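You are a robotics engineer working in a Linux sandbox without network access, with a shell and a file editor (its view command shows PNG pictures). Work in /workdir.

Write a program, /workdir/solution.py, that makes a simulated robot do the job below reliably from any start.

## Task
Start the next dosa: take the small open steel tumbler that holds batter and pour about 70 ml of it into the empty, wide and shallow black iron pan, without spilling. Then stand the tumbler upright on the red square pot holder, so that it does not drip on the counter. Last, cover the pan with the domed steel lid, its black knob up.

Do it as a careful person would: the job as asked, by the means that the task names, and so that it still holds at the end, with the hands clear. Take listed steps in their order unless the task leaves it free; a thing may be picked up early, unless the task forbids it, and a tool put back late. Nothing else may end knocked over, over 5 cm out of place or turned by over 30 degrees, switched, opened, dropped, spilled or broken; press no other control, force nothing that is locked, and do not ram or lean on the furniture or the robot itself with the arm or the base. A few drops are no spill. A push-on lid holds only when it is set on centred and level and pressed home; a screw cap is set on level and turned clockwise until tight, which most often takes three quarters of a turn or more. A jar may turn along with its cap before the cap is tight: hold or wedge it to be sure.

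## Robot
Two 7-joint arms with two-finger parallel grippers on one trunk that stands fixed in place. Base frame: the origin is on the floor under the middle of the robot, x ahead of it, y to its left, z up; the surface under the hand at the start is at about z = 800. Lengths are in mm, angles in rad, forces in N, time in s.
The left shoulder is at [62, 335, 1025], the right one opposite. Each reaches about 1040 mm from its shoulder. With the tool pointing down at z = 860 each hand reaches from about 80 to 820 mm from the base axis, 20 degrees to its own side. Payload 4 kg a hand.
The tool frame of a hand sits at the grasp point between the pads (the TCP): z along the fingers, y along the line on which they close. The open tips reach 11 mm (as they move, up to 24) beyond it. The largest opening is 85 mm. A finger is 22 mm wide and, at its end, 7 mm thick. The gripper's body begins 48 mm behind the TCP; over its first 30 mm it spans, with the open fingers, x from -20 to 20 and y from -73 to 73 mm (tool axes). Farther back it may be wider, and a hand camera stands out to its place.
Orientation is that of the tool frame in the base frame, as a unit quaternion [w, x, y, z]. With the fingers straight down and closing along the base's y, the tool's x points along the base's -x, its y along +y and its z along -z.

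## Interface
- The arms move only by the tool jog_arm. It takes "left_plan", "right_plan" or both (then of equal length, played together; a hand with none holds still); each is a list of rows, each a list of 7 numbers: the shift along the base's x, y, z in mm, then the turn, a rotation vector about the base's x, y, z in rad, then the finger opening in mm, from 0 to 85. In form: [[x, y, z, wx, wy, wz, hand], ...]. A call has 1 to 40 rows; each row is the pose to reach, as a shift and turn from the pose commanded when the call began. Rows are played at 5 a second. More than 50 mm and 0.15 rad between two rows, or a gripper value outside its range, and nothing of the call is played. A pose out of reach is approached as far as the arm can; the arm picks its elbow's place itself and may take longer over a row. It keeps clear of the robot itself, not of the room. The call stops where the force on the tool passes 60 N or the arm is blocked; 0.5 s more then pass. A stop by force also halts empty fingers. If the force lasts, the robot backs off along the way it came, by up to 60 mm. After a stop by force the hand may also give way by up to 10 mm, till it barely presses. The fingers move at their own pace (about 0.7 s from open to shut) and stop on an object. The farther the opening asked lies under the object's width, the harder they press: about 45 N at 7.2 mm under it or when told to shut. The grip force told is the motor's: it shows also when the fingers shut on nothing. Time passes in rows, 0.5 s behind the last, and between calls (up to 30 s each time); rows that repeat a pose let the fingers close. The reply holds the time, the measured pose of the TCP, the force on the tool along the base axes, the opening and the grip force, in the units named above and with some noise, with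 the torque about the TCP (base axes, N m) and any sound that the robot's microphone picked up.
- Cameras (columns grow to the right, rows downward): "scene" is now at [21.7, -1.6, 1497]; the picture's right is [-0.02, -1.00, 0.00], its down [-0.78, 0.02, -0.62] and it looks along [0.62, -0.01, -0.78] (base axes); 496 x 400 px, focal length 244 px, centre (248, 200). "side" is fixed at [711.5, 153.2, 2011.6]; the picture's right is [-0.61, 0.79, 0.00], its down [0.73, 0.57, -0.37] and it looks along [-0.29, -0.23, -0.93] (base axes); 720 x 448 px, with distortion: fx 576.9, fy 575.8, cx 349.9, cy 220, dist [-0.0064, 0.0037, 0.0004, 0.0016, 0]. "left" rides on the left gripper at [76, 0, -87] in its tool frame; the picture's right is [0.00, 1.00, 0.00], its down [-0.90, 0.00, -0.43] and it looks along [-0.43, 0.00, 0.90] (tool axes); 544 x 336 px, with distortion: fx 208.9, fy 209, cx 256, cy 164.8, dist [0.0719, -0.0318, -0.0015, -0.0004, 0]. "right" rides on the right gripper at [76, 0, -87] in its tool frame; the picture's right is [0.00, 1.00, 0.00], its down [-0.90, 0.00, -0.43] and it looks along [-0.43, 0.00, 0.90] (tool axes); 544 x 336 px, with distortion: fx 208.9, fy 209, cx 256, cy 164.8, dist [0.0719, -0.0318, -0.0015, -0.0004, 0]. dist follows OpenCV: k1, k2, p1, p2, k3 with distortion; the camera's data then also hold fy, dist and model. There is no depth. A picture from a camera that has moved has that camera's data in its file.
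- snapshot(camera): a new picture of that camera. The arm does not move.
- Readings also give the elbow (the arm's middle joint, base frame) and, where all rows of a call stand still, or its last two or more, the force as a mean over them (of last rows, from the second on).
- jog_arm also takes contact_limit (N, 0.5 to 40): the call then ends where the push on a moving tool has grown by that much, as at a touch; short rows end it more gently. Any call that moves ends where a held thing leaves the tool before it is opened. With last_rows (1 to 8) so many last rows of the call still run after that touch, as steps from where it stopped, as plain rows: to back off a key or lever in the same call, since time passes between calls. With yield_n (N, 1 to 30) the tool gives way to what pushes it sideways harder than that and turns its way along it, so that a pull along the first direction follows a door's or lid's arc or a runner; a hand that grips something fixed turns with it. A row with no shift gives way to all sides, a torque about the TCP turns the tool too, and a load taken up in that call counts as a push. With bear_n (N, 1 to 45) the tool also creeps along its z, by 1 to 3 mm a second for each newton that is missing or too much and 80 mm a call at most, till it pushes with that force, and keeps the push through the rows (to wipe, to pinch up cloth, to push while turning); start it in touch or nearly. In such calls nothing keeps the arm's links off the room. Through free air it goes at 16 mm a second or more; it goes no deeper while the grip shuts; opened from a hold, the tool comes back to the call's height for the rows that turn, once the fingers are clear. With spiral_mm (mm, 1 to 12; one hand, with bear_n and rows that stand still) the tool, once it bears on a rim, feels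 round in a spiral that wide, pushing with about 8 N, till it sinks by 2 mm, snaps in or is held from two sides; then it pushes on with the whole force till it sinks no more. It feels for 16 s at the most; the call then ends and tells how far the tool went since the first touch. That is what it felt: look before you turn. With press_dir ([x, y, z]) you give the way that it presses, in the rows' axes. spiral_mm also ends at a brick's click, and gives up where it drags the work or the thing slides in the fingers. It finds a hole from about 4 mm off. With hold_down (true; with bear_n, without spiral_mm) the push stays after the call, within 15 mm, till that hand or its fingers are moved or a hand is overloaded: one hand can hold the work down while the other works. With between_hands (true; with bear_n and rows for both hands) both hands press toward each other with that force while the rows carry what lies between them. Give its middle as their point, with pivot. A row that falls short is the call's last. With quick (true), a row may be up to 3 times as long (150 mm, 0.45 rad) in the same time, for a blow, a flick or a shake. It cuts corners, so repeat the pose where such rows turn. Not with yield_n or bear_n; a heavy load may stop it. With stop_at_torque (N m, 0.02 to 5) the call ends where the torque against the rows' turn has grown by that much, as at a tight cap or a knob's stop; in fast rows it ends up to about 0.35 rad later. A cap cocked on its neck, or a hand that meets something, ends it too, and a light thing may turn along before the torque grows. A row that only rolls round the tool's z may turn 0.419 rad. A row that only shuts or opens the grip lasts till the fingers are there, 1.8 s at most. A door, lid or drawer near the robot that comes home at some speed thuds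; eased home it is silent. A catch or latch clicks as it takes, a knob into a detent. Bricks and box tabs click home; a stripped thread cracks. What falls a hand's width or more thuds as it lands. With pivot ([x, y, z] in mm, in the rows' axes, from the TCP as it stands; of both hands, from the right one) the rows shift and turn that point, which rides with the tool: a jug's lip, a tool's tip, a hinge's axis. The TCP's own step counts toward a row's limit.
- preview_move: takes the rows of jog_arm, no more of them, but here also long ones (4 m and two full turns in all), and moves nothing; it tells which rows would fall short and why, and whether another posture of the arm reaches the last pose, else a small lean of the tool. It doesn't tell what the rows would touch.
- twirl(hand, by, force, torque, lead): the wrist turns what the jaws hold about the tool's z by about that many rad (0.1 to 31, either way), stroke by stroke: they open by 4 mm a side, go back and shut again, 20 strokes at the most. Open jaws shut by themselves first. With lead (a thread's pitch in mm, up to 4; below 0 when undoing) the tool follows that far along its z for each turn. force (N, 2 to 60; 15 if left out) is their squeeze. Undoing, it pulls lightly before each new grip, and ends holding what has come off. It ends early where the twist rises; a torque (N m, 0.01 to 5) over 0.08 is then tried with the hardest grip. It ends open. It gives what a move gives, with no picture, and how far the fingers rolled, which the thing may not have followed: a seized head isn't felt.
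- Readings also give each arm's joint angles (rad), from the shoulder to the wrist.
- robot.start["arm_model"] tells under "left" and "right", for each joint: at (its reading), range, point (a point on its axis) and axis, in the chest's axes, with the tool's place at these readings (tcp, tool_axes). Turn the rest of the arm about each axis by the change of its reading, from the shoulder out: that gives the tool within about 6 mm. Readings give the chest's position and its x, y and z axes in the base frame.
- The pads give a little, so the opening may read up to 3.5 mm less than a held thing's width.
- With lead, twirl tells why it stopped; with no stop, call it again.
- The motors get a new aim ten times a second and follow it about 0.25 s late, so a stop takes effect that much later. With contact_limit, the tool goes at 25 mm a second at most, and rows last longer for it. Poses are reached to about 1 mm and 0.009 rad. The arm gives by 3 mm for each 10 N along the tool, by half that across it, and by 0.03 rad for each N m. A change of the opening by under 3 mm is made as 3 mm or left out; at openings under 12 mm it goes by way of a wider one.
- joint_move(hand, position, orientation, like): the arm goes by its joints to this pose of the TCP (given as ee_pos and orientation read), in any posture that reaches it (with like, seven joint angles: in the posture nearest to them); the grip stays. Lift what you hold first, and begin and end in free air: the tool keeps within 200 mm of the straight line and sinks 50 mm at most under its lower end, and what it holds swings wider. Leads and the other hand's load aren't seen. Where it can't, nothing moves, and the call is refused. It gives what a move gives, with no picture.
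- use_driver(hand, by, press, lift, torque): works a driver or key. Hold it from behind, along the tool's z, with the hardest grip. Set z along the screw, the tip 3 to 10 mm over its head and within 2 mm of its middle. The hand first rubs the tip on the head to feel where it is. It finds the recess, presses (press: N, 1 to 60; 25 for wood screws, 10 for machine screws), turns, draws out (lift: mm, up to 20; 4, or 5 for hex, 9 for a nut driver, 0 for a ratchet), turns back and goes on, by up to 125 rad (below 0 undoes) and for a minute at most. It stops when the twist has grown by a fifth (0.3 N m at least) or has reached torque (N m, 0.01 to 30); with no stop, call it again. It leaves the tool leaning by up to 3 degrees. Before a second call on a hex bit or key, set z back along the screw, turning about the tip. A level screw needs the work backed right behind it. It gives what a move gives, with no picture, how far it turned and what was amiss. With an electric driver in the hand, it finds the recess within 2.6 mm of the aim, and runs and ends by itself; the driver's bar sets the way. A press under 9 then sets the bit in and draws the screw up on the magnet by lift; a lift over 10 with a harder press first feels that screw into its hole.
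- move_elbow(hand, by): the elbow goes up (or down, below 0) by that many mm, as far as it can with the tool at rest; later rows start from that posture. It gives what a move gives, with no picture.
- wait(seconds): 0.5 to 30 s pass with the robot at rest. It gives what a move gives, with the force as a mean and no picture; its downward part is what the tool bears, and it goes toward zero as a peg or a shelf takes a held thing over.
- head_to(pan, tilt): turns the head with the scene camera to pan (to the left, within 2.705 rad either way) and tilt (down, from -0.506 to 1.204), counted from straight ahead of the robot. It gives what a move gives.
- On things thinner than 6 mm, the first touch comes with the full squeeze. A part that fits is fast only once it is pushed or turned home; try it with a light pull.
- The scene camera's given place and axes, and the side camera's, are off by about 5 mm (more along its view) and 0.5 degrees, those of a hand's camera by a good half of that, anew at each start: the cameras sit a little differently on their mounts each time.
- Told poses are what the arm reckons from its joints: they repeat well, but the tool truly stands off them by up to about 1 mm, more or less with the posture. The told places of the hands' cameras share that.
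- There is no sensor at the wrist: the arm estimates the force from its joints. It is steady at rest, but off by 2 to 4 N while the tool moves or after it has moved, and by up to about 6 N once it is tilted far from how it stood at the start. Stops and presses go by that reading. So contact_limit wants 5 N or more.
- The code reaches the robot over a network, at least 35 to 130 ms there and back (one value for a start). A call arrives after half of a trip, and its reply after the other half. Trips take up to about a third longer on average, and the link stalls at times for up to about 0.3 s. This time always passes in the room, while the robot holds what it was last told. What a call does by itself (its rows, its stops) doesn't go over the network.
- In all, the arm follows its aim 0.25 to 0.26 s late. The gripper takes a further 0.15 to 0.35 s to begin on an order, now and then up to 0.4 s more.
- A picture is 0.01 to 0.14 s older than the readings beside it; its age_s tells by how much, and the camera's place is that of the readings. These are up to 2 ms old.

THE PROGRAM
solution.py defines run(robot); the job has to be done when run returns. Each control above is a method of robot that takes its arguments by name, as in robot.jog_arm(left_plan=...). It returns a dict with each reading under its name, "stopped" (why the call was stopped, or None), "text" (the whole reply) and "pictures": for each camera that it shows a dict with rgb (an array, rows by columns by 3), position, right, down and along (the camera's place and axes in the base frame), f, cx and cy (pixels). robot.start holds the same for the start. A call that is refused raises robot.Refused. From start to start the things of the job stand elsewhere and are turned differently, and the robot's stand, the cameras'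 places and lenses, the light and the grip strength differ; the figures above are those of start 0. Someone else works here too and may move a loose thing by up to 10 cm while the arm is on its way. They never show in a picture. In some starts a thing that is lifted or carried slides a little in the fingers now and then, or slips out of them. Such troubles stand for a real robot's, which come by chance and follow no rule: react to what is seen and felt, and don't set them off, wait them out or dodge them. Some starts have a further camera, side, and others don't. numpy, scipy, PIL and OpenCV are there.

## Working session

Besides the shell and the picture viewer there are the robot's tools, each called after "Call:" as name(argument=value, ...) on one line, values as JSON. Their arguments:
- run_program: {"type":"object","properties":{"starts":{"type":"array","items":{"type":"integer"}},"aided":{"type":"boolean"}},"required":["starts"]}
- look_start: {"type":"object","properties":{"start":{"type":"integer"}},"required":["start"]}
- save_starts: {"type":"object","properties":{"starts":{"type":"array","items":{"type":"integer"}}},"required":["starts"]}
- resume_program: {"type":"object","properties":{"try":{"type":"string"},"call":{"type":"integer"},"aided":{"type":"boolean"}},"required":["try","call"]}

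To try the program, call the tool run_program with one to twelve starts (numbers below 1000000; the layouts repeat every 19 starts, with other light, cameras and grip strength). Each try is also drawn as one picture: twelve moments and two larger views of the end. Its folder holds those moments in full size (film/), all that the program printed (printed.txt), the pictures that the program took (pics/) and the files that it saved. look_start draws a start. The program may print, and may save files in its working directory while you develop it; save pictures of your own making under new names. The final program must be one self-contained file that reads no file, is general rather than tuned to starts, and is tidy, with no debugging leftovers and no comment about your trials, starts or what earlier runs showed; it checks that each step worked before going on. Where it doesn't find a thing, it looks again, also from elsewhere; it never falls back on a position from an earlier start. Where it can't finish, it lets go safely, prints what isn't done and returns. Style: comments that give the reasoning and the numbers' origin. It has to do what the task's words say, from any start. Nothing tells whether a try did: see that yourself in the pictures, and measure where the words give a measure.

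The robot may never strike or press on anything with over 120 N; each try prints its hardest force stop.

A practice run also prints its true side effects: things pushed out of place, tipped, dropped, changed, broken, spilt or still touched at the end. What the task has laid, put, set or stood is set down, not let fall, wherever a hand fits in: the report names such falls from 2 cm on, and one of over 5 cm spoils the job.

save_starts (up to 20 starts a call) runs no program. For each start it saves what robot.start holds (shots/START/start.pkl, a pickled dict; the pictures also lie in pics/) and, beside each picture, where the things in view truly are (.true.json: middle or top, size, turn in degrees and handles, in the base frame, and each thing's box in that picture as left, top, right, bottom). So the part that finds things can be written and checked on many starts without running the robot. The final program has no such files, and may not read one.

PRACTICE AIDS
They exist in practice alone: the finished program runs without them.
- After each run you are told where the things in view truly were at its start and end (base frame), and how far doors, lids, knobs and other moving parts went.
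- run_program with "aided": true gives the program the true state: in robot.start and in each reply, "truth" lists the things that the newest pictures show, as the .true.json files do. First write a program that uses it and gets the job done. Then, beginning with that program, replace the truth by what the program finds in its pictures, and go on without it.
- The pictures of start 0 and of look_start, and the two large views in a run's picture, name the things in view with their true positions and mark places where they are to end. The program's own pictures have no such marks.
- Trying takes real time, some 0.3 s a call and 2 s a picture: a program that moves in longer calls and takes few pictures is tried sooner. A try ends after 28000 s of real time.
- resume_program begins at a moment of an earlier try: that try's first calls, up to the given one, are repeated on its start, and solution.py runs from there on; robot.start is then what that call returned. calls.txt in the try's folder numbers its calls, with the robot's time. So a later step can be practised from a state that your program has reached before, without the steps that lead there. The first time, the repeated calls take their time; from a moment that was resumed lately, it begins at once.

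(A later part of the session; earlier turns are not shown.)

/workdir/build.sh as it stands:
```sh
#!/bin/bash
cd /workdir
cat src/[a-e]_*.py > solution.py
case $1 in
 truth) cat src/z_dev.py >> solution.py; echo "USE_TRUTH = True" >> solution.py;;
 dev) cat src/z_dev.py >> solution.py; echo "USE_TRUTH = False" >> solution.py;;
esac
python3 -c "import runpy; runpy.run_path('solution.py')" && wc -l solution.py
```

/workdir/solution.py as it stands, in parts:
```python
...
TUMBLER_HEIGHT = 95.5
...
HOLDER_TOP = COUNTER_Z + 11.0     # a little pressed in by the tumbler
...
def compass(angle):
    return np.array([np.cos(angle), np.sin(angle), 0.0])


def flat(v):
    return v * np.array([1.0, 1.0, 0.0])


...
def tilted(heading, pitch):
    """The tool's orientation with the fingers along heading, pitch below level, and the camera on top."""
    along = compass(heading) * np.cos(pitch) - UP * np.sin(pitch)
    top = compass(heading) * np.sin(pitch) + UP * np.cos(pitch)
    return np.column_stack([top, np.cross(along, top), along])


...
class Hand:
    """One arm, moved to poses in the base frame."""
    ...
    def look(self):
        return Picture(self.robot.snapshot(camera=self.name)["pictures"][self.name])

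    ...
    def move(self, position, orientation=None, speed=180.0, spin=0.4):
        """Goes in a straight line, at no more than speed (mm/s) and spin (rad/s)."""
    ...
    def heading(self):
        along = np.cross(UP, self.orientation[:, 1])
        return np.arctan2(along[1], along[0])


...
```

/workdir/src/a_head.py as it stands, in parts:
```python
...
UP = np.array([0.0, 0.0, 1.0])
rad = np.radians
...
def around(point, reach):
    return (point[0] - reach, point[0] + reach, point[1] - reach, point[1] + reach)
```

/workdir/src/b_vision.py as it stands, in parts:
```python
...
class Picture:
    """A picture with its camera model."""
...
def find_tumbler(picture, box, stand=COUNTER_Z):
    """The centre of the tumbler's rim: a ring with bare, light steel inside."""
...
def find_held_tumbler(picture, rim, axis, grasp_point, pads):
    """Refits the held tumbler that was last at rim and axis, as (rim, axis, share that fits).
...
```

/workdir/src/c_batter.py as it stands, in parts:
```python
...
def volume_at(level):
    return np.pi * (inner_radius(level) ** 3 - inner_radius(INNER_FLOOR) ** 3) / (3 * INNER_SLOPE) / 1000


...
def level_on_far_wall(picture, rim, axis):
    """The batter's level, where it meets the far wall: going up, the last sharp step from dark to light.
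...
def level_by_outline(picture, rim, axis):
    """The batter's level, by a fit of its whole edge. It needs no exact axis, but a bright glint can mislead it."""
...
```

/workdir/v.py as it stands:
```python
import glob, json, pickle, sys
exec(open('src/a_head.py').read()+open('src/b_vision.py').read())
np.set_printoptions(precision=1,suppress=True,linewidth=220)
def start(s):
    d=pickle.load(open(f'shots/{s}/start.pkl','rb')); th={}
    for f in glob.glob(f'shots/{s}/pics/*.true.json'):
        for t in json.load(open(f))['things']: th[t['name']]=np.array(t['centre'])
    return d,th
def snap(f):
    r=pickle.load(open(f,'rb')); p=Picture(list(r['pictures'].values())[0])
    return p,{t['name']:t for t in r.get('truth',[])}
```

```bash
cd /workdir && ls runs/025_start101/pics | grep png | tr '\n' ' ' | cut -c1-900; echo; cat runs/025_start101/pics/$(ls runs/025_start101/pics | grep json | sed -n 12p) | cut -c1-600; sed -n '24,70p' runs/025_start101/calls.txt | grep -n -E "wait" ; grep wait runs/025_start108/calls.txt; ls runs/025_start101 
```

```text
000_left.png 000_right.png 000_scene.png 000_side.png 006_scene.png 007_scene.png 012_right.png 014_right.png 016_right.png 019_right.png 021_right.png 024_right.png 026_right.png 029_right.png 034_right.png 038_right.png 042_right.png 044_right.png 046_right.png 048_right.png 051_right.png 053_right.png 058_right.png 062_right.png 065_right.png 068_right.png 070_right.png 072_right.png 074_right.png 076_right.png 082_right.png 085_right.png 087_scene.png 090_scene.png 092_scene.png 093_right.png 096_right.png 102_right.png 109_scene.png 113_left.png 115_left.png 117_left.png 120_left.png 122_left.png 124_left.png 127_left.png 128_left.png 130_left.png 134_left.png 138_left.png 143_scene.png 

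{"position": [358.9, -65.0, 1184.8], "right": [0.9925, 0.1222, 0.0086], "down": [0.0999, -0.7667, -0.6343], "along": [-0.0709, 0.6304, -0.7731], "f": 208.9, "cx": 256.0, "cy": 164.8, "fy": 209.0, "dist": [0.0719, -0.0318, -0.0015, -0.0004, 0], "model": "radial", "age_s": 0.038}
2:25 61.6 s wait
22:45 93.3 s wait
42:65 121.6 s wait
25 64.7 s wait
43 96.3 s wait
61 123.7 s wait
81 152.4 s wait
calls.txt
film
film.png
pics
printed.txt
solution.py
```

```bash
cd /workdir && cat > rp.py <<'EOF'
# replay the tumbler's fits and level readings from the pictures of an unaided run
from v import *
import warnings; warnings.simplefilter('ignore')
exec(open('src/c_batter.py').read())
def load(f):
    d=json.load(open(f[:-4]+'.json')); d['rgb']=cv2.imread(f)[:,:,::-1]; p=Picture(d)
    T=np.array([[0,1,0],[-0.9004,0,-0.435],[-0.435,0,0.9004]])
    R=Rotation.from_matrix(p.axes.T@T).as_matrix()
    return p,R,p.position-R@[76,0,-87]
def frames(run):
    calls=[l.split() for l in open(run+'/calls.txt')]
    snaps=[i for i,c in enumerate(calls) if c[-1]=='snapshot']
    pics=[f for f in sorted(glob.glob(run+'/pics/*.png')) if '/000_' not in f]
    assert len(pics)==len(snaps)
    rim=None; prev=None; n=0
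    for i,f in zip(snaps,pics):
        if '_left' in f: break
        if '_right' not in f: continue
        p,R,P=load(f)
        if rim is None:
            if P[2]<885:
                n+=1
                if n==2:
                    c=find_tumbler(p,around(P,30)); rim,ax=R.T@(c-P),R.T@UP
                    yield f,'grasp',p,c,UP,1
            continue
        c,a,sh=find_held_tumbler(p,P+R@rim,R@ax,P,R[:,1])
        if sh<0.6: continue
        rim=R.T@(c-P)
        if np.linalg.norm(a-R@ax)>rad(1.5): ax=R.T@a
        yield f,'read' if calls[i-1][-1]=='wait' else 'tilt',p,c,R@ax,rim@ax
if __name__=='__main__':
  for run in sys.argv[1:]:
    s=run[5:]; top=0
    for f,kind,p,c,a,h in frames(run):
        if kind=='tilt': top=max(top,np.degrees(np.arccos(a[2]))); continue
        if top>20: s+=' | tilt %.1f'%top
        top=0
        s+=' | %s h%.0f %.0f'%(f.split('/')[-1][:3],h,volume_at(level_on_far_wall(p,c,a)))
        if kind=='read': s+='/%.0f'%volume_at(level_by_outline(p,c,a))
    print(s)
EOF
python3 rp.py runs/025_start*; python3 - <<'EOF'
import cv2,numpy as np
ims=[cv2.resize(cv2.imread('/workdir/runs/025_start101/pics/%s_right.png'%n)[50:280,140:380],None,fx=1.6,fy=1.6,interpolation=cv2.INTER_CUBIC) for n in ('021','034','058','082')]
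cv2.imwrite('/workdir/viz/p101.png',np.hstack(ims))
EOF
```

```text
025_start100 | 021 h1 99 | 034 h20 97/98 | tilt 74.2 | 058 h19 37/38 | tilt 77.4 | 082 h19 29/29
025_start101 | 021 h1 99 | 034 h33 96/100 | tilt 74.1 | 058 h33 31/26 | tilt 77.2 | 082 h43 4/4
025_start102 | 022 h1 95 | 034 h23 95/98 | tilt 75.5 | 059 h34 32/48 | tilt 79.2 | 083 h40 19/43
025_start103 | 022 h1 112 | 034 h30 110/114 | tilt 70.5 | 059 h30 50/54 | tilt 73.2 | 083 h30 40/43
025_start104 | 021 h1 94 | 034 h31 93/96 | tilt 75.8 | 058 h31 28/33 | tilt 78.5 | 082 h31 20/28
025_start105 | 021 h1 104 | 034 h25 100/101 | tilt 73.4 | 058 h25 39/40 | tilt 75.9 | 082 h25 30/33
025_start106 | 021 h1 107 | 034 h28 113/107 | tilt 72.0 | 058 h28 43/49 | tilt 74.8 | 077 h28 34/40
025_start107 | 022 h1 130 | 034 h25 142/130 | tilt 66.1 | 059 h25 68/68 | tilt 68.1 | 083 h25 60/60
025_start108 | 022 h1 131 | 035 h26 144/132 | tilt 65.6 | 057 h28 83/82 | tilt 67.9 | 079 h33 68/77 | tilt 70.2 | 102 h37 57/42
025_start109 | 021 h1 115 | 034 h23 111/114 | tilt 69.9 | 059 h23 52/53 | tilt 72.6 | 083 h23 43/44
```

View /workdir/viz/p101.png

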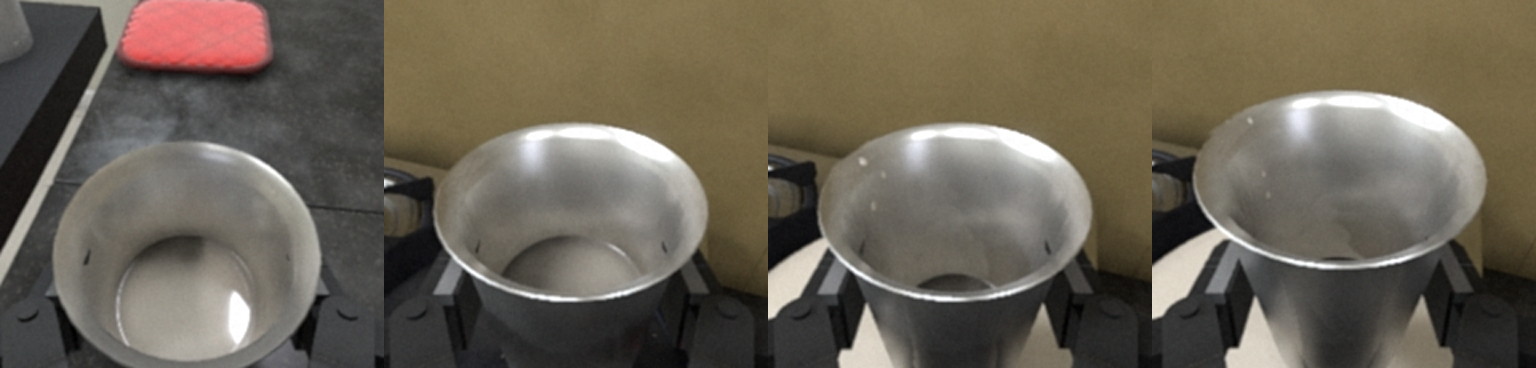

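```bash
cd /workdir && cp solution.py old/final_v1.py && for s in 101 102 108; do python3 - $s <<'EOF'
import sys
c=[l.split() for l in open('/workdir/runs/025_start%s/calls.txt'%sys.argv[1])]
j=[int(x[0]) for x in c if x[-1]=='joint_move' and int(x[0])>60][0]
print(sys.argv[1],[(x[0],x[-1]) for x in c[j-4:j]])
EOF
done; cat > dev_measure.py <<'EOF'

def run(robot):
    hand = Hand(robot, "right"); hand.place = "work"
    rim = find_tumbler(hand.look(), around(hand.position, 200), HOLDER_TOP)
    rim = flat(rim) + (HOLDER_TOP + TUMBLER_HEIGHT) * UP
    h = hand.heading(); out = []
    for pitch, back, up in ((35, 0, 60), (45, 0, 40), (35, 15, 45)):
        hand.move(rim - back * compass(h) + up * UP, tilted(h, rad(pitch)), speed=80)
        p = hand.look(); c = find_tumbler(p, around(rim, 40), HOLDER_TOP)
        if c is not None: out.append("%.0f/%.0f" % (volume_at(level_on_far_wall(p, c, UP)), volume_at(level_by_outline(p, c, UP))))
    print("left in the tumbler", out)
EOF
./build.sh; cat dev_measure.py >> solution.py
```

```text
101 [('83', 'jog_arm'), ('84', 'snapshot'), ('85', 'jog_arm'), ('86', 'joint_move')]
102 [('83', 'jog_arm'), ('84', 'snapshot'), ('85', 'jog_arm'), ('86', 'joint_move')]
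108 [('99', 'jog_arm'), ('100', 'snapshot'), ('101', 'jog_arm'), ('102', 'joint_move')]
1005 solution.py
```

```bash
cd /workdir; ls; cat build.sh; cat dev_measure.py; wc -l src/*
```

```text
base.py
build.sh
dev_measure.py
ds.py
fe.py
fit.py
kin.py
lg.sh
mont.py
old
pics
probe1.py
probe2.py
probe3.py
probe4.py
rp.py
runs
shots
solution.py
src
start0
survey.py
t1.py
t10.py
t11.py
t12.py
t13.py
t14.py
t15.py
t16.py
t17.py
t18.py
t19.py
t2.py
t20.py
t21.py
t22.py
t23.py
t24.py
t25.py
t26.py
t27.py
t3.py
t4.py
t5.py
t6.py
t7.py
t8.py
t9.py
tile.py
tilep.py
v.py
viz
#!/bin/bash
cd /workdir
cat src/[a-e]_*.py > solution.py
case $1 in
 truth) cat src/z_dev.py >> solution.py; echo "USE_TRUTH = True" >> solution.py;;
 dev) cat src/z_dev.py >> solution.py; echo "USE_TRUTH = False" >> solution.py;;
esac
python3 -c "import runpy; runpy.run_path('solution.py')" && wc -l solution.py

def run(robot):
    hand = Hand(robot, "right"); hand.place = "work"
    rim = find_tumbler(hand.look(), around(hand.position, 200), HOLDER_TOP)
    rim = flat(rim) + (HOLDER_TOP + TUMBLER_HEIGHT) * UP
    h = hand.heading(); out = []
    for pitch, back, up in ((35, 0, 60), (45, 0, 40), (35, 15, 45)):
        hand.move(rim - back * compass(h) + up * UP, tilted(h, rad(pitch)), speed=80)
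        p = hand.look(); c = find_tumbler(p, around(rim, 40), HOLDER_TOP)
        if c is not None: out.append("%.0f/%.0f" % (volume_at(level_on_far_wall(p, c, UP)), volume_at(level_by_outline(p, c, UP))))
    print("left in the tumbler", out)
   76 src/a_head.py
  257 src/b_vision.py
   77 src/c_batter.py
  215 src/d_motion.py
  380 src/e_job.py
   89 src/z_dev.py
 1094 total
```

```bash
cd /workdir; cat src/a_head.py src/c_batter.py
```

```text
"""Start the next dosa: pour 70 ml of batter, stand the tumbler on the pot holder, cover the pan.

The right hand takes the tumbler and the left hand the lid. Each works across the body, because
a hand that is tilted far enough to reach the pan has no room close to its own shoulder.
Tumbler, lid and pan are found as circles of known size, and the amount poured is read from
the fall of the batter's level, which the hand camera sees inside the held tumbler.
Lengths are in mm, angles in rad and volumes in ml, all in the base frame.
"""
from dataclasses import dataclass, replace
from itertools import chain
from typing import Callable

import cv2
import numpy as np
from scipy.ndimage import gaussian_filter1d, map_coordinates, maximum_filter
from scipy.optimize import least_squares
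from scipy.spatial.transform import Rotation

UP = np.array([0.0, 0.0, 1.0])
rad = np.radians

# The things' sizes, measured on pictures from several sides.
COUNTER_Z = 800.0
TUMBLER_HEIGHT = 95.5
TUMBLER_RIM = 37.6          # outer radius of the flared lip
HOLDER_SIDE = 140.0
HOLDER_TOP = COUNTER_Z + 11.0     # a little pressed in by the tumbler
LID_RIM = 116.0
LID_RIM_HEIGHT = 2.0
KNOB_RADIUS = 16.0
KNOB_HEIGHT = 59.0          # from the lid's rim to the widest part of its knob
PAN_RIM = 124.5
PAN_RIM_Z = 965.0           # on the burner
DOSA_RADIUS = 103.3         # poured batter covers the pan's flat floor
DOSA_Z = 950.0
LID_SEAT_Z = 961.0          # the lid's rim sits a little inside the pan's

# Where to search, as (x from, x to, y from, y to): the counter in reach, and the stove behind it.
WORKTOP = (120.0, 640.0, -560.0, 660.0)
STOVE = (620.0, 980.0, -340.0, 560.0)


class Failed(Exception):
    """A step can't be finished."""


def turn(rotvec):
    return Rotation.from_rotvec(rotvec).as_matrix()


def turn_between(a, b):
    """The rotation vector that takes orientation a to orientation b."""
    return Rotation.from_matrix(b @ a.T).as_rotvec()


def unit(v):
    return v / np.linalg.norm(v, axis=-1, keepdims=True)


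def compass(angle):
    return np.array([np.cos(angle), np.sin(angle), 0.0])


def flat(v):
    return v * np.array([1.0, 1.0, 0.0])


def circle(centre, radius, axis=UP, count=120):
    a = np.linspace(0, 2 * np.pi, count, endpoint=False)[:, None]
    u = unit(np.cross([0.0, 1.0, 0.0], axis))
    return centre + radius * (np.cos(a) * u + np.sin(a) * np.cross(unit(axis), u))


def around(point, reach):
    return (point[0] - reach, point[0] + reach, point[1] - reach, point[1] + reach)



# ---------------------------------------------------------------------------------- the batter

# The tumbler's inside is a cone, measured by fitting the batter's edge from six sides at three levels.
INNER_FOOT = 25.85
INNER_SLOPE = 0.078
INNER_FLOOR = 2.0
# The point over which the tilted batter stops running, as radius and height. It stands 3.6 mm proud of
# the wall where the lip begins to flare, because batter is thick. Calibrated for tilts of 56 to 76 degrees.
CREST = (29.1, 88.9)


def inner_radius(level):
    return INNER_FOOT + INNER_SLOPE * level


def volume_at(level):
    return np.pi * (inner_radius(level) ** 3 - inner_radius(INNER_FLOOR) ** 3) / (3 * INNER_SLOPE) / 1000


def tilt_that_leaves(volume):
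    """The tilt at which the tumbler keeps just this much: all that lies below the crest, slice by slice."""
    tilts = rad(np.arange(95.0, 10.0, -0.5))
    levels = np.arange(INNER_FLOOR + 0.25, TUMBLER_HEIGHT, 0.5)
    radii = inner_radius(levels)
    chord = np.clip((CREST[0] - (CREST[1] - levels) / np.tan(tilts[:, None])) / radii, -1, 1)
    kept = 0.5 * np.sum(radii ** 2 * (np.arccos(chord) - chord * np.sqrt(1 - chord ** 2)), 1) / 1000
    return np.interp(volume, kept, tilts)


def level_on_far_wall(picture, rim, axis):
    """The batter's level, where it meets the far wall: going up, the last sharp step from dark to light.

    It holds in any light, but is only as good as the axis.
    """
    far = unit(np.cross(axis, np.cross(rim - picture.position, axis)))
    bearings = rad(np.arange(-40, 31, 2.5))[:, None, None]
    levels = np.arange(0, 80, 0.25)[:, None]
    wall = rim + (levels - TUMBLER_HEIGHT) * axis \
        + inner_radius(levels) * (np.cos(bearings) * far + np.sin(bearings) * np.cross(far, axis))
    grey = np.log(picture.sample(picture.project(wall)).mean(-1) + BLACK)
    rise = np.percentile(gaussian_filter1d(grey, 3, axis=1, order=1), 65, axis=0)
    step = rise - gaussian_filter1d(rise, 16)       # less the steel's own slow shading
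    steps = levels[(step == maximum_filter(step, 9)) & (step > 0.35 * step.max())]
    # The batter's shadowed margin makes a step as well, up to 9 mm under the true one.
    return steps[steps < levels[step.argmax()] + 9].max()


def level_by_outline(picture, rim, axis):
    """The batter's level, by a fit of its whole edge. It needs no exact axis, but a bright glint can mislead it."""
    def outline(p):
        """The batter's edge for p = (shift x, shift y, level), and where the near wall doesn't hide it."""
        edge = circle(rim + (p[2] - TUMBLER_HEIGHT) * axis + [p[0], p[1], 0], inner_radius(p[2]))
        throat = rim - 8 * axis         # where the lip begins to flare
        return edge, np.linalg.norm(picture.slide_to(edge, throat[2]) - throat, axis=1) < 31

    def clarity(level):
        edge, in_view = outline((0, 0, level))
        return sharpness(edge[in_view]).mean()

    def misses(p):
        return np.append(np.sum((picture.project(outline(p)[0]) - edges) * normal, 1)[usable], 0.03 * p[:2])

    sharpness = picture.sharpness(0.7, 0.04)
    p = np.array([0, 0, max(np.arange(4, 80, 0.5), key=clarity)])
    for reach in (3.5, 2.5, 2.5):
        edge, in_view = outline(p)
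        strip, offsets, pixels, normal = picture.across(edge, reach + 2)
        slope = np.abs(gaussian_filter1d(np.log(strip.mean(-1) + BLACK), 2, axis=1, order=1))
        # The outermost clear step is the edge; those inside it are shadows and glints on the batter.
        steps = (slope == maximum_filter(slope, (1, 3)))[:, 8:-8]
        steps &= slope[:, 8:-8] > np.maximum(0.005, 0.3 * slope[:, 8:-8].max(1, keepdims=True))
        edges = pixels + normal * np.where(steps, offsets[8:-8], -reach).max(1, keepdims=True)
        usable = in_view & steps.any(1)
        p = least_squares(misses, p, loss="cauchy", f_scale=0.3).x
    return p[2]
```

```bash
cd /workdir; cat src/e_job.py
```

```text
# ---------------------------------------------------------------------------------- the job

AMOUNT = 70.0
FIRST_POUR = 60.0           # a degree of tilt is 4 ml, so this can't overshoot; the rest is topped up
CLOSE_ENOUGH = 3.0          # about what the level can be read to
LIP_BEARING = rad(60)       # from the fingers' heading to the point of the lip that pours: clear of the left finger
HEAD_VIEWS = ((0, 0.9), (0.4, 0.8), (-0.4, 0.8), (0, 0.6))
TRIES = 8


@dataclass
class Thing:
    """What a hand needs to know to take a round thing from the side."""
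    name: str
    find: Callable
    find_held: Callable
    rim_height: float
    grip: tuple             # the grasp point, as (short of the axis, above the rim)
    pitch: float
    width: float            # the fingers' opening on it
    in_view: float          # the least share of its rim that shows while it is held
    way_in: list            # where to stop and look on the way to it, as (short of it, above it)

    def grasp_point(self, rim, heading, stand_off):
        short, above = np.add(self.grip, stand_off)
        return rim - short * compass(heading) + above * UP


# Gripped 26 under the rim with the fingers 25 degrees down, the rim clears the palm by 7 mm, the hand camera
# sees the batter, and the wrist passes over the lid. The last stretch runs along the fingers, under the lip.
TUMBLER = Thing("tumbler", find_tumbler, find_held_tumbler, TUMBLER_HEIGHT, grip=(4, -26), pitch=rad(25), width=65,
                in_view=0.6, way_in=[(120, 130), (60, 58), (60, 28), (0, 0)])
# The pan is out of reach for a hand that points down. At 30 degrees the finger tips end 3 mm over the dome,
# and the knob can slide 17 mm down the pads before it comes off them.
LID = Thing("lid", find_lid, find_held_lid, LID_RIM_HEIGHT, grip=(12, KNOB_HEIGHT - 3), pitch=rad(30), width=33,
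            in_view=0.35, way_in=[(110, 140), (48, 48), (0, 0)])
# A lid that lies askew lifts its dome toward the finger tips, so it is taken 5 mm higher.
ASKEW_LID = replace(LID, find=find_lid_by_knob, grip=(10, KNOB_HEIGHT + 2))


class Spout:
    """Tips the held tumbler about its lip, over the middle of the pan."""

    def __init__(self, hand, pan):
        self.hand, self.pan = hand, flat(pan)
        self.heading = hand.heading_for(pan, TUMBLER.pitch)
        self.outward = compass(self.heading + LIP_BEARING)
        self.tilt = 0.0

    def approach(self):
        position, orientation = self.pose(0.0)
        self.hand.move(position + 25 * UP, orientation, speed=150)
        self.hand.move(position, orientation, speed=80)

    def pose(self, tilt):
        """The lip stays as low as it can, so that nothing splashes, while the foot keeps 14 mm over the pan's rim."""
        tip = turn(np.cross(UP, self.outward) * tilt)
        foot = (tip @ (-10 * self.outward - TUMBLER_HEIGHT * UP))[2]
        lip = self.pan - 8 * self.outward + (PAN_RIM_Z + 14 + max(-foot, 30)) * UP
        return self.hand.pose_for(lip - tip @ self.outward * TUMBLER_RIM, self.heading, tip)

    def tip(self, tilt, rate):
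        start, self.tilt = self.tilt, tilt
        rows = min(MOST_ROWS, int(np.pi / 2 * abs(tilt - start) / rate / ROW_TIME) + 2)
        self.hand.follow([self.pose(start + (tilt - start) * f) for f in eased(rows)])

    def steady(self):
        """Makes up for any slide in the fingers, which would change the tilt. Gives the picture taken for it."""
        picture = self.hand.check_load()
        seen = picture, self.hand.load_rim(), self.hand.load_axis()
        self.hand.move(*self.pose(self.tilt))
        return seen

    def pour(self, brink, tilt):
        """Goes briskly to just short of the brink, slowly on to tilt, and holds that until the batter stops running."""
        try:
            self.tip(brink - rad(6), rad(25))
            self.steady()
            self.tip(tilt - rad(2), rad(4))
            self.tilt = tilt
            until = self.hand.time + 7
            while self.hand.time < until:
                self.steady()
        finally:
            if self.hand.load:
                self.tip(0.0, rad(25))


class Job:
    def __init__(self, robot):
        self.robot = robot
        self.left, self.right = Hand(robot, "left"), Hand(robot, "right")
        self.at_first = None        # the batter in the tumbler before any was poured
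        self.expected = None        # and what should be in it now
        self.taken_from = None      # the load's rim and the hand's heading where it was taken
        self.sight_error = 0.0      # how much too high the hand camera saw the load while it still stood there
        self.pan = None
        self.lid_carried = False    # from then on the lid may be on the pan

    # ------------------------------------------------------------------ finding

    def head_view(self):
        return Picture(self.robot.snapshot(camera="scene")["pictures"]["scene"])

    def head_views(self):
        for pan, tilt in HEAD_VIEWS:
            self.robot.head_to(pan=pan, tilt=tilt)
            yield self.head_view()

    @staticmethod
    def hand_views(hand, box):
        for y in np.linspace(box[2], box[3], 5)[1:4]:
            yield hand.look_at(np.array([np.mean(box[:2]), y, COUNTER_Z]))

    @staticmethod
    def search(name, find, *views):
        """Looks from one place after another until find gives an answer."""
        for picture in chain(*views):
            found = find(picture)
            if found is not None:
                return found
        raise Failed(f"the {name} is nowhere to be seen")

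    def search_worktop(self, hand, name, find):
        return self.search(name, find, self.head_views(), self.hand_views(hand, WORKTOP))

    def locate_pan(self, hand):
        """The head sees the black pan poorly, so only what the hand camera confirms from straight before it counts."""
        def confirm(guess):
            return None if guess is None else find_pan(hand.look_at(guess), around(guess, 130))

        self.pan = confirm(self.pan)
        if self.pan is None:
            self.pan = self.search("pan", lambda picture: confirm(find_pan(picture, STOVE)),
                                   self.hand_views(hand, STOVE), self.head_views())
        return self.pan

    def locate(self, hand, thing):
        """Clears the head's view and finds the rim of a thing on the worktop."""
        self.left.go_to("park")
        self.right.go_to("park")
        return self.search_worktop(hand, thing.name, lambda picture: thing.find(picture, WORKTOP, COUNTER_Z))

    # ------------------------------------------------------------------ taking and setting down

    def close_in(self, hand, thing, rim, stand):
        """Goes to the grasp point and looks at each stop, beginning anew whenever the thing has been moved."""
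        hand.go_to("work")
        stop = 0
        for _ in range(TRIES * len(thing.way_in)):
            rim = flat(rim) + (stand + thing.rim_height) * UP
            if stop == 0:
                hand.rise()
                heading = hand.heading_for(rim, thing.pitch, back=thing.way_in[0][0])
                hand.swing(thing.grasp_point(rim, heading, thing.way_in[0]), tilted(heading, thing.pitch))
            else:
                hand.move(thing.grasp_point(rim, heading, thing.way_in[stop]), tilted(heading, thing.pitch), speed=60)
            seen = thing.find(hand.look(), around(rim, 130), stand)
            if seen is None:
                raise Failed(f"the {thing.name} is out of the hand's sight")
            # The head's aim is good to 25 mm. Closer in, the open fingers have 5 mm to spare.
            stop = stop + 1 if np.linalg.norm(flat(seen - rim)) < (5 if stop else 25) else 0
            rim = flat(seen) + rim[2] * UP
            if stop == len(thing.way_in):
                return rim, heading
        raise Failed(f"the {thing.name} doesn't stay in its place")

    def grasp(self, hand, thing, rim, stand):
        """Shuts the fingers on a thing, and gives a picture of it between them."""
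        self.taken_from = rim, _ = self.close_in(hand, thing, rim, stand)
        hand.grip(SHUT)
        if abs(hand.gap - thing.width) > 6:
            raise Failed(f"the fingers missed the {thing.name}")
        picture = hand.look()
        seen = thing.find(picture, around(rim, 30), stand)
        if seen is None:        # the shut fingers hide a part of it
            seen = rim
        hand.load = thing
        hand.rim, hand.axis = hand.orientation.T @ (seen - hand.position), hand.orientation.T @ UP
        self.sight_error = seen[2] - rim[2]
        return picture

    def set_down(self, hand, rim, heading):
        """From a little above, lowers the load until it rests with its rim at rim, and lets it go."""
        rim = rim + self.sight_error * UP
        hand.check_load()
        height = 25.0
        # A stop above the place comes from a slide on the way down or a quirk of the force reading. A true one recurs.
        for allowance in (5, 5, 9, 13):
            hand.carry(rim + (height + 5) * UP, heading, speed=60)
            touched = hand.lower(height + 5 + 8)
            hand.check_load()
            height = hand.load_rim()[2] - rim[2]
            if touched and height < allowance:
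                return hand.release()
            if height < -5:
                raise Failed(f"nothing bears the {hand.load.name} where it should stand")
        raise Failed(f"something is in the way under the {hand.load.name}")

    def carry_back(self, hand):
        """Brings the load to 45 mm over the place where it was taken."""
        rim, heading = self.taken_from
        hand.rise()
        for height in (hand.load_rim()[2], rim[2] + 45):
            hand.carry(flat(rim) + height * UP, heading)

    def put_back(self, hand):
        self.carry_back(hand)
        self.set_down(hand, *self.taken_from)

    # ------------------------------------------------------------------ the steps

    def take_tumbler(self):
        hand = self.right
        if not hand.load:
            rim, stand = self.locate(hand, TUMBLER), COUNTER_Z
            # The head can't see heights to the holder's thickness, but it can see whether the tumbler is within it.
            holder = find_holder(self.head_view(), around(rim, 100))
            if holder is not None and np.linalg.norm(flat(rim - holder)) < HOLDER_SIDE / 2:
                stand = HOLDER_TOP
            picture = self.grasp(hand, TUMBLER, rim, stand)
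            if self.at_first is None:
                self.expected = volume_at(level_on_far_wall(picture, hand.load_rim(), UP))
            hand.rise()
        hand.check_load()

    def batter_left(self, spout):
        """The middle one of three estimates, any one of which may be misled."""
        self.right.wait(3)          # for the batter to settle
        picture, rim, axis = spout.steady()
        # With the rim over 52 mm above the grasp point, the near wall begins to hide the batter.
        # Before the first pour there has to be room left for a slide.
        if self.right.rim @ self.right.axis > (42 if self.at_first is None else 52):
            if self.at_first is None:
                self.put_back(self.right)
            else:               # once poured from, it would drip on the counter
                self.persist(self.stand_tumbler)
            raise Failed("the tumbler had ridden up in the fingers and needs a new grip")
        readings = [volume_at(read(picture, rim, axis)) for read in (level_on_far_wall, level_by_outline)]
        return np.median([self.expected, *readings])

    def pour(self):
        self.take_tumbler()
        spout = Spout(self.right, self.locate_pan(self.right))
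        spout.approach()
        left = self.batter_left(spout)
        self.at_first = self.at_first or left
        extra = 0.0                 # how much more tilt this batter takes than the model says
        for _ in range(TRIES):
            poured = self.at_first - left
            if poured > AMOUNT - CLOSE_ENOUGH:
                print(f"Poured about {poured:.0f} ml.")
                return
            self.expected = max(0.0, self.at_first - (FIRST_POUR if poured < FIRST_POUR - 10 else AMOUNT))
            spout.pour(tilt_that_leaves(left), tilt_that_leaves(self.expected) + extra)
            left = self.batter_left(spout)
            extra += np.clip(tilt_that_leaves(self.expected) - tilt_that_leaves(left), -rad(2), rad(2))
        raise Failed(f"only {self.at_first - left:.0f} ml came out")

    def stand_tumbler(self):
        hand = self.right
        self.take_tumbler()
        holder = self.search_worktop(hand, "pot holder", lambda picture: find_holder(picture, WORKTOP))
        heading = hand.heading_for(holder, TUMBLER.pitch, back=TUMBLER.way_in[0][0])
        for foot in (CARRY_Z, HOLDER_TOP + 45):
            hand.carry(flat(holder) + (foot + TUMBLER_HEIGHT) * UP, heading)
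            seen = find_holder(self.head_view(), WORKTOP)
            if seen is not None and np.linalg.norm(seen - holder) > 20:
                raise Failed("the pot holder has been moved")
        self.set_down(hand, holder + TUMBLER_HEIGHT * UP, heading)
        if not self.tumbler_stands(hand.look(), holder):
            raise Failed("the tumbler doesn't stand well on the pot holder")

    @staticmethod
    def tumbler_stands(picture, holder):
        """Within 40 mm of the holder's middle, the whole foot is on it. Only an upright tumbler is found at all."""
        rim = find_tumbler(picture, around(holder, 60), HOLDER_TOP)
        seen = find_holder(picture, around(holder, 100))
        return rim is not None and np.linalg.norm(flat(rim - (holder if seen is None else seen))) < 40

    def take_lid(self):
        """If the knob uses up a third of the pads already in being lifted, a new grip is safer than the long way."""
        hand = self.left
        self.grasp(hand, LID, self.locate(hand, LID), COUNTER_Z)
        gripped = hand.rim
        hand.rise()
        hand.check_load()
        if np.linalg.norm(hand.rim - gripped) > 6:
            print("Gripping the lid anew, since it slid in the fingers.")
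            self.put_back(hand)
            self.grasp(hand, LID, self.taken_from[0], COUNTER_Z)

    def lid_sits(self, picture):
        """Off centre, the lid dips into the pan by 0.7 degrees a mm, so a level lid is a centred one.

        One that dips far has a part of its rim sunk in the batter, and fits badly.
        """
        lid = find_lid(picture, around(self.pan, 30), LID_SEAT_Z)
        if lid is None:
            return False
        _, axis, share = fit_ring(picture, lid, LID_RIM, lean_doubt=0.03, with_knob=True)
        return share > 0.72 and axis @ UP > np.cos(rad(5))

    def cover_pan(self):
        hand = self.left
        if self.lid_carried and not hand.load:
            picture = hand.look_at(self.pan)
            if self.lid_sits(picture):
                return
            askew = ASKEW_LID.find(picture, around(self.pan, 100), LID_SEAT_Z)
            if askew is not None:
                self.grasp(hand, ASKEW_LID, askew, LID_SEAT_Z)
        if not hand.load:
            self.take_lid()
        self.lid_carried = True
        hand.rise()
        hand.check_load()
        pan = flat(self.locate_pan(hand))
        hand.check_load()
        heading = hand.heading_for(pan, LID.pitch)
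        hand.carry(pan + (CARRY_Z + LID_RIM_HEIGHT) * UP, heading)
        self.set_down(hand, pan + (LID_SEAT_Z + LID_RIM_HEIGHT) * UP, heading)
        if not self.lid_sits(hand.look()):
            raise Failed("the lid doesn't sit well on the pan")

    def tumbler_still_stands(self):
        self.left.go_to("park")
        self.right.go_to("park")
        holders = ((picture, find_holder(picture, WORKTOP)) for picture in self.head_views())
        return any(holder is not None and self.tumbler_stands(picture, holder) for picture, holder in holders)

    def clear_hands(self):
        """Parks both arms. The tumbler was left alone for a while, so it is looked at once more."""
        if self.right.load or not self.tumbler_still_stands():
            self.stand_tumbler()
            self.right.go_to("park")

    # ------------------------------------------------------------------ mishaps

    def persist(self, step):
        """Each step begins from whatever is in the hands and to be seen, so it can simply be done again."""
        blocks = 0
        for tries_left in reversed(range(TRIES)):
            try:
                self.left.rise()
                self.right.rise()
                return step()
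            except (Failed, self.robot.Refused) as why:
                blocks += isinstance(why, Blocked)
                if not tries_left or blocks > 1:        # what stops an arm twice won't give way
                    raise
                print(f"Trying again, since {why}.")

    def let_go(self):
        """Puts what is still held back where it was taken, by touch alone, and gets the hands clear."""
        for hand in (self.left, self.right):
            try:
                if hand.load:
                    self.carry_back(hand)
                    hand.lower(60)
                    hand.release()
                hand.go_to("park")
            except (Failed, self.robot.Refused) as why:
                print(f"The {hand.name} hand stays where it is, since {why}.")


def run(robot):
    job = Job(robot)
    steps = [(job.pour, "pouring 70 ml into the pan"), (job.stand_tumbler, "standing the tumbler on the pot holder"),
             (job.cover_pan, "covering the pan"), (job.clear_hands, "the last check")]
    for done, (step, _) in enumerate(steps):
        try:
            job.persist(step)
        except (Failed, robot.Refused) as why:
            print(f"Stopped, since {why}. Not done: {'; '.join(name for _, name in steps[done:])}.")
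            job.let_go()
            return
    print("Done: the batter is poured, the tumbler stands on the pot holder and the pan is covered.")
```

```bash
cd /workdir; cat src/d_motion.py; cat rp.py
```

```text
# ---------------------------------------------------------------------------------- moving

ROW_TIME = 0.2
MOST_ROWS = 40
OPEN, SHUT = 85.0, 0.0
SHOULDER = np.array([62.0, 335.0, 0.0])     # the left one, from the chest
TOOL_LENGTH = 309.0         # from the wrist to the grasp point, by the arm model
WRIST_ROOM = 315.0          # the elbow folds no further than 243 from shoulder to wrist; this leaves a margin
CARRY_Z = 1005.0            # a load's underside clears the pan, the tallest thing on the way, by 40 mm
CLEAR_Z = 1110.0            # an empty hand clears everything, the lid on the pan included
LOWEST_WRIST = 975.0        # the wrist, some 65 mm in radius, passes 45 mm over the knob of the lid on the counter
TOUCH = 6.0                 # N; over the 4 N by which the force reading wanders


class Blocked(Failed):
    """An arm didn't get to where it was sent."""


def tilted(heading, pitch):
    """The tool's orientation with the fingers along heading, pitch below level, and the camera on top."""
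    along = compass(heading) * np.cos(pitch) - UP * np.sin(pitch)
    top = compass(heading) * np.sin(pitch) + UP * np.cos(pitch)
    return np.column_stack([top, np.cross(along, top), along])


def eased(rows):
    """Fractions of a way for so many rows, starting and ending gently. The peak speed is pi / 2 of the mean."""
    return (1 - np.cos(np.pi * np.arange(1, rows + 1) / rows)) / 2


class Hand:
    """One arm, moved to poses in the base frame."""

    def __init__(self, robot, name):
        self.robot, self.name = robot, name
        self.side = 1 if name == "left" else -1
        self.shoulder = np.array(robot.start["chest position"]) + SHOULDER * [1, self.side, 1]
        self.opening = OPEN
        self.load = None        # the Thing in the fingers
        self.rim = None         # the centre of its rim and its axis, in the tool frame
        self.axis = None
        self.place = "start"    # or "park" or "work"
        self.note(robot.start)

    def note(self, reply):
        w, x, y, z = reply[self.name + "_orientation"]
        self.orientation = Rotation.from_quat([x, y, z, w]).as_matrix()
        self.position = np.array(reply[self.name + "_ee_pos"], float)
        self.gap, self.time, self.stopped = reply[self.name + "_finger_gap"], reply["time_s"], reply.get("stopped")
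        if self.load and self.gap < self.load.width - 15:
            name, self.load = self.load.name, None
            raise Failed(f"the {name} slipped out of the fingers")

    def check_at(self, position, orientation):
        if self.stopped or np.linalg.norm(position - self.position) > 8 \
                or np.linalg.norm(turn_between(self.orientation, orientation)) > 0.05:
            raise Blocked(f"the {self.name} arm was stopped on its way")

    def look(self):
        return Picture(self.robot.snapshot(camera=self.name)["pictures"][self.name])

    def wait(self, seconds):
        self.note(self.robot.wait(seconds=seconds))

    def play(self, poses, **options):
        """Plays up to 40 poses as rows."""
        rows = [[*map(float, position - self.position), *map(float, turn_between(self.orientation, orientation)),
                 self.opening] for position, orientation in poses]
        self.note(self.robot.jog_arm(**{self.name + "_plan": rows}, **options))

    def follow(self, poses):
        self.play(poses)
        self.check_at(*poses[-1])

    def move(self, position, orientation=None, speed=180.0, spin=0.4):
        """Goes in a straight line, at no more than speed (mm/s) and spin (rad/s)."""
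        start, facing = self.position, self.orientation
        shift = position - start
        twist = np.zeros(3) if orientation is None else turn_between(facing, orientation)
        rows = np.pi / 2 * max(np.linalg.norm(shift) / speed, np.linalg.norm(twist) / spin) / ROW_TIME
        calls = int(rows // MOST_ROWS) + 1
        way = eased(max(2, int(np.ceil(rows / calls))))
        for call in range(calls):
            self.follow([(start + shift * f, turn(twist * f) @ facing) for f in (call + way) / calls])

    def grip(self, opening):
        """Opens or shuts the fingers in place; a row that does only this lasts until they are there."""
        self.opening = opening
        self.play([(self.position, self.orientation)] * 2)

    def lower(self, depth):
        """Sinks by up to depth until the load touches down, and tells whether it did.

        Short rows keep the overrun behind the touch to a few newtons.
        """
        goal = self.position[2] - depth
        steps = np.linspace(0, depth, int(np.clip(depth / 1.5, 2, MOST_ROWS)) + 1)[1:]
        self.play([(self.position - step * UP, self.orientation) for step in steps], contact_limit=TOUCH)
        if self.stopped:
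            return True
        # The arm gives so much that a touch may show only as a lag behind its aim. Rows count from
        # that aim, so the lag is taken back, or the hand would sink by it on letting go.
        lag = self.position[2] - goal
        self.play([(self.position + lag * UP, self.orientation)] * 2)
        return lag > 2.5

    def release(self):
        """Lets the load go and backs out the way the hand came in. The fingers spread fully only once clear."""
        way, self.load = self.load.way_in, None
        self.grip(min(OPEN, self.gap + 20))
        grasp_point, heading = self.position, self.heading()
        for short, above in way[-2::-1]:
            self.move(grasp_point - short * compass(heading) + above * UP, speed=80)
            self.opening = OPEN

    def swing(self, position, orientation):
        """Takes the empty hand to a pose by its joints, with the elbow up and the wrist's rolls in mid range.

        From that posture the arm can carry and pour without running into a joint's end.
        """
        wrist = position - TOOL_LENGTH * orientation[:, 2] - self.shoulder
        bearing = np.arctan2(wrist[1], wrist[0])
        like = [float(-self.side * bearing), 0.4, 0.0, 2.0, 0.5, -0.7, 0.0]
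        x, y, z, w = Rotation.from_matrix(orientation).as_quat().tolist()
        reply = self.robot.joint_move(hand=self.name, position=position.tolist(), orientation=[w, x, y, z], like=like)
        self.note(reply)
        self.check_at(position, orientation)

    def go_to(self, place):
        """Parks the empty hand out to its own side, clear of the other arm and the head's view, or brings it to work.

        Between the two it passes ahead of its shoulder, high over everything on the counter.
        """
        if place == self.place:
            return
        self.rise()
        if "work" in (place, self.place):
            bearing = -self.side * rad(12)
            self.swing(self.shoulder + 450 * compass(bearing) + 190 * UP, tilted(3 * bearing, rad(35)))
        if place == "park":
            bearing = self.side * rad(45)
            self.swing(self.shoulder + 400 * compass(bearing) + 290 * UP, tilted(bearing, rad(50)))
        self.place = place

    def rise(self):
        """Straight up to where nothing is in the way: an empty hand open, a load upright."""
        if self.load:
            rim = self.load_rim()
            self.carry(flat(rim) + max(rim[2], CARRY_Z + self.load.rim_height) * UP, self.heading(), speed=100)
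            return
        if self.opening != OPEN:
            self.grip(OPEN)
        if self.position[2] < CLEAR_Z - 10:
            self.move(flat(self.position) + CLEAR_Z * UP)

    def heading_for(self, target, pitch, back=0.0):
        """Points the fingers away from the shoulder, turned inward as far as the wrist needs for room,
        at the target and up to back short of it."""
        reach = flat(target - self.shoulder)
        lengths = TOOL_LENGTH * np.cos(pitch) + np.linspace(0, back, 5)
        for inward in rad(np.arange(0, 120, 2)):
            heading = np.arctan2(reach[1], reach[0]) - self.side * inward
            if np.linalg.norm(reach - lengths[:, None] * compass(heading), axis=1).min() > WRIST_ROOM:
                break
        return heading

    def pose_for(self, rim, heading, tip=np.eye(3)):
        """The tool's pose that puts the load's rim at rim, the load upright and then turned by tip.

        If the load has slid so that this would bring the wrist too low, it is left to lean a little instead.
        """
        nominal = tilted(heading, self.load.pitch)
        orientation = tip @ turn(np.cross(nominal @ self.axis, UP)) @ nominal
        wrist = rim - orientation @ (self.rim + [0, 0, TOOL_LENGTH])
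        lean = max(0.0, LOWEST_WRIST - wrist[2]) / TOOL_LENGTH
        orientation = turn(np.cross(UP, compass(heading)) * lean) @ orientation
        return rim - orientation @ self.rim, orientation

    def carry(self, rim, heading, speed=150.0):
        self.move(*self.pose_for(rim, heading), speed=speed)

    def look_at(self, spot):
        """A picture of spot from above and short of it, so that it shows beyond the fingers and their load."""
        self.go_to("work")
        if self.load:
            stand = flat(spot) - 305 * compass(self.heading_for(spot, self.load.pitch))
            self.carry(stand + (CARRY_Z + self.load.rim_height + 30) * UP, self.heading_for(stand, self.load.pitch))
        else:
            heading = self.heading_for(spot, rad(40), back=150)
            self.swing(flat(spot) - 150 * compass(heading) + 1150 * UP, tilted(heading, rad(40)))
        return self.look()

    def check_load(self):
        """Measures how the load sits in the fingers now, as it may have slid. Gives the picture."""
        picture = self.look()
        rim, axis, share = self.load.find_held(picture, self.load_rim(), self.load_axis(),
                                               self.position, self.orientation[:, 1])
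        if share < self.load.in_view:
            raise Failed(f"the {self.load.name} doesn't sit right in the fingers")
        self.rim = self.orientation.T @ (rim - self.position)
        if np.linalg.norm(axis - self.load_axis()) > rad(1.5):      # less is the fit's own scatter
            self.axis = self.orientation.T @ axis
        return picture

    def load_rim(self):
        return self.position + self.orientation @ self.rim

    def load_axis(self):
        return self.orientation @ self.axis

    def heading(self):
        along = np.cross(UP, self.orientation[:, 1])
        return np.arctan2(along[1], along[0])
# replay the tumbler's fits and level readings from the pictures of an unaided run
from v import *
import warnings; warnings.simplefilter('ignore')
exec(open('src/c_batter.py').read())
def load(f):
    d=json.load(open(f[:-4]+'.json')); d['rgb']=cv2.imread(f)[:,:,::-1]; p=Picture(d)
    T=np.array([[0,1,0],[-0.9004,0,-0.435],[-0.435,0,0.9004]])
    R=Rotation.from_matrix(p.axes.T@T).as_matrix()
    return p,R,p.position-R@[76,0,-87]
def frames(run):
    calls=[l.split() for l in open(run+'/calls.txt')]
    snaps=[i for i,c in enumerate(calls) if c[-1]=='snapshot']
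    pics=[f for f in sorted(glob.glob(run+'/pics/*.png')) if '/000_' not in f]
    assert len(pics)==len(snaps)
    rim=None; prev=None; n=0
    for i,f in zip(snaps,pics):
        if '_left' in f: break
        if '_right' not in f: continue
        p,R,P=load(f)
        if rim is None:
            if P[2]<885:
                n+=1
                if n==2:
                    c=find_tumbler(p,around(P,30)); rim,ax=R.T@(c-P),R.T@UP
                    yield f,'grasp',p,c,UP,1
            continue
        c,a,sh=find_held_tumbler(p,P+R@rim,R@ax,P,R[:,1])
        if sh<0.6: continue
        rim=R.T@(c-P)
        if np.linalg.norm(a-R@ax)>rad(1.5): ax=R.T@a
        yield f,'read' if calls[i-1][-1]=='wait' else 'tilt',p,c,R@ax,rim@ax
if __name__=='__main__':
  for run in sys.argv[1:]:
    s=run[5:]; top=0
    for f,kind,p,c,a,h in frames(run):
        if kind=='tilt': top=max(top,np.degrees(np.arccos(a[2]))); continue
        if top>20: s+=' | tilt %.1f'%top
        top=0
        s+=' | %s h%.0f %.0f'%(f.split('/')[-1][:3],h,volume_at(level_on_far_wall(p,c,a)))
        if kind=='read': s+='/%.0f'%volume_at(level_by_outline(p,c,a))
    print(s)
```

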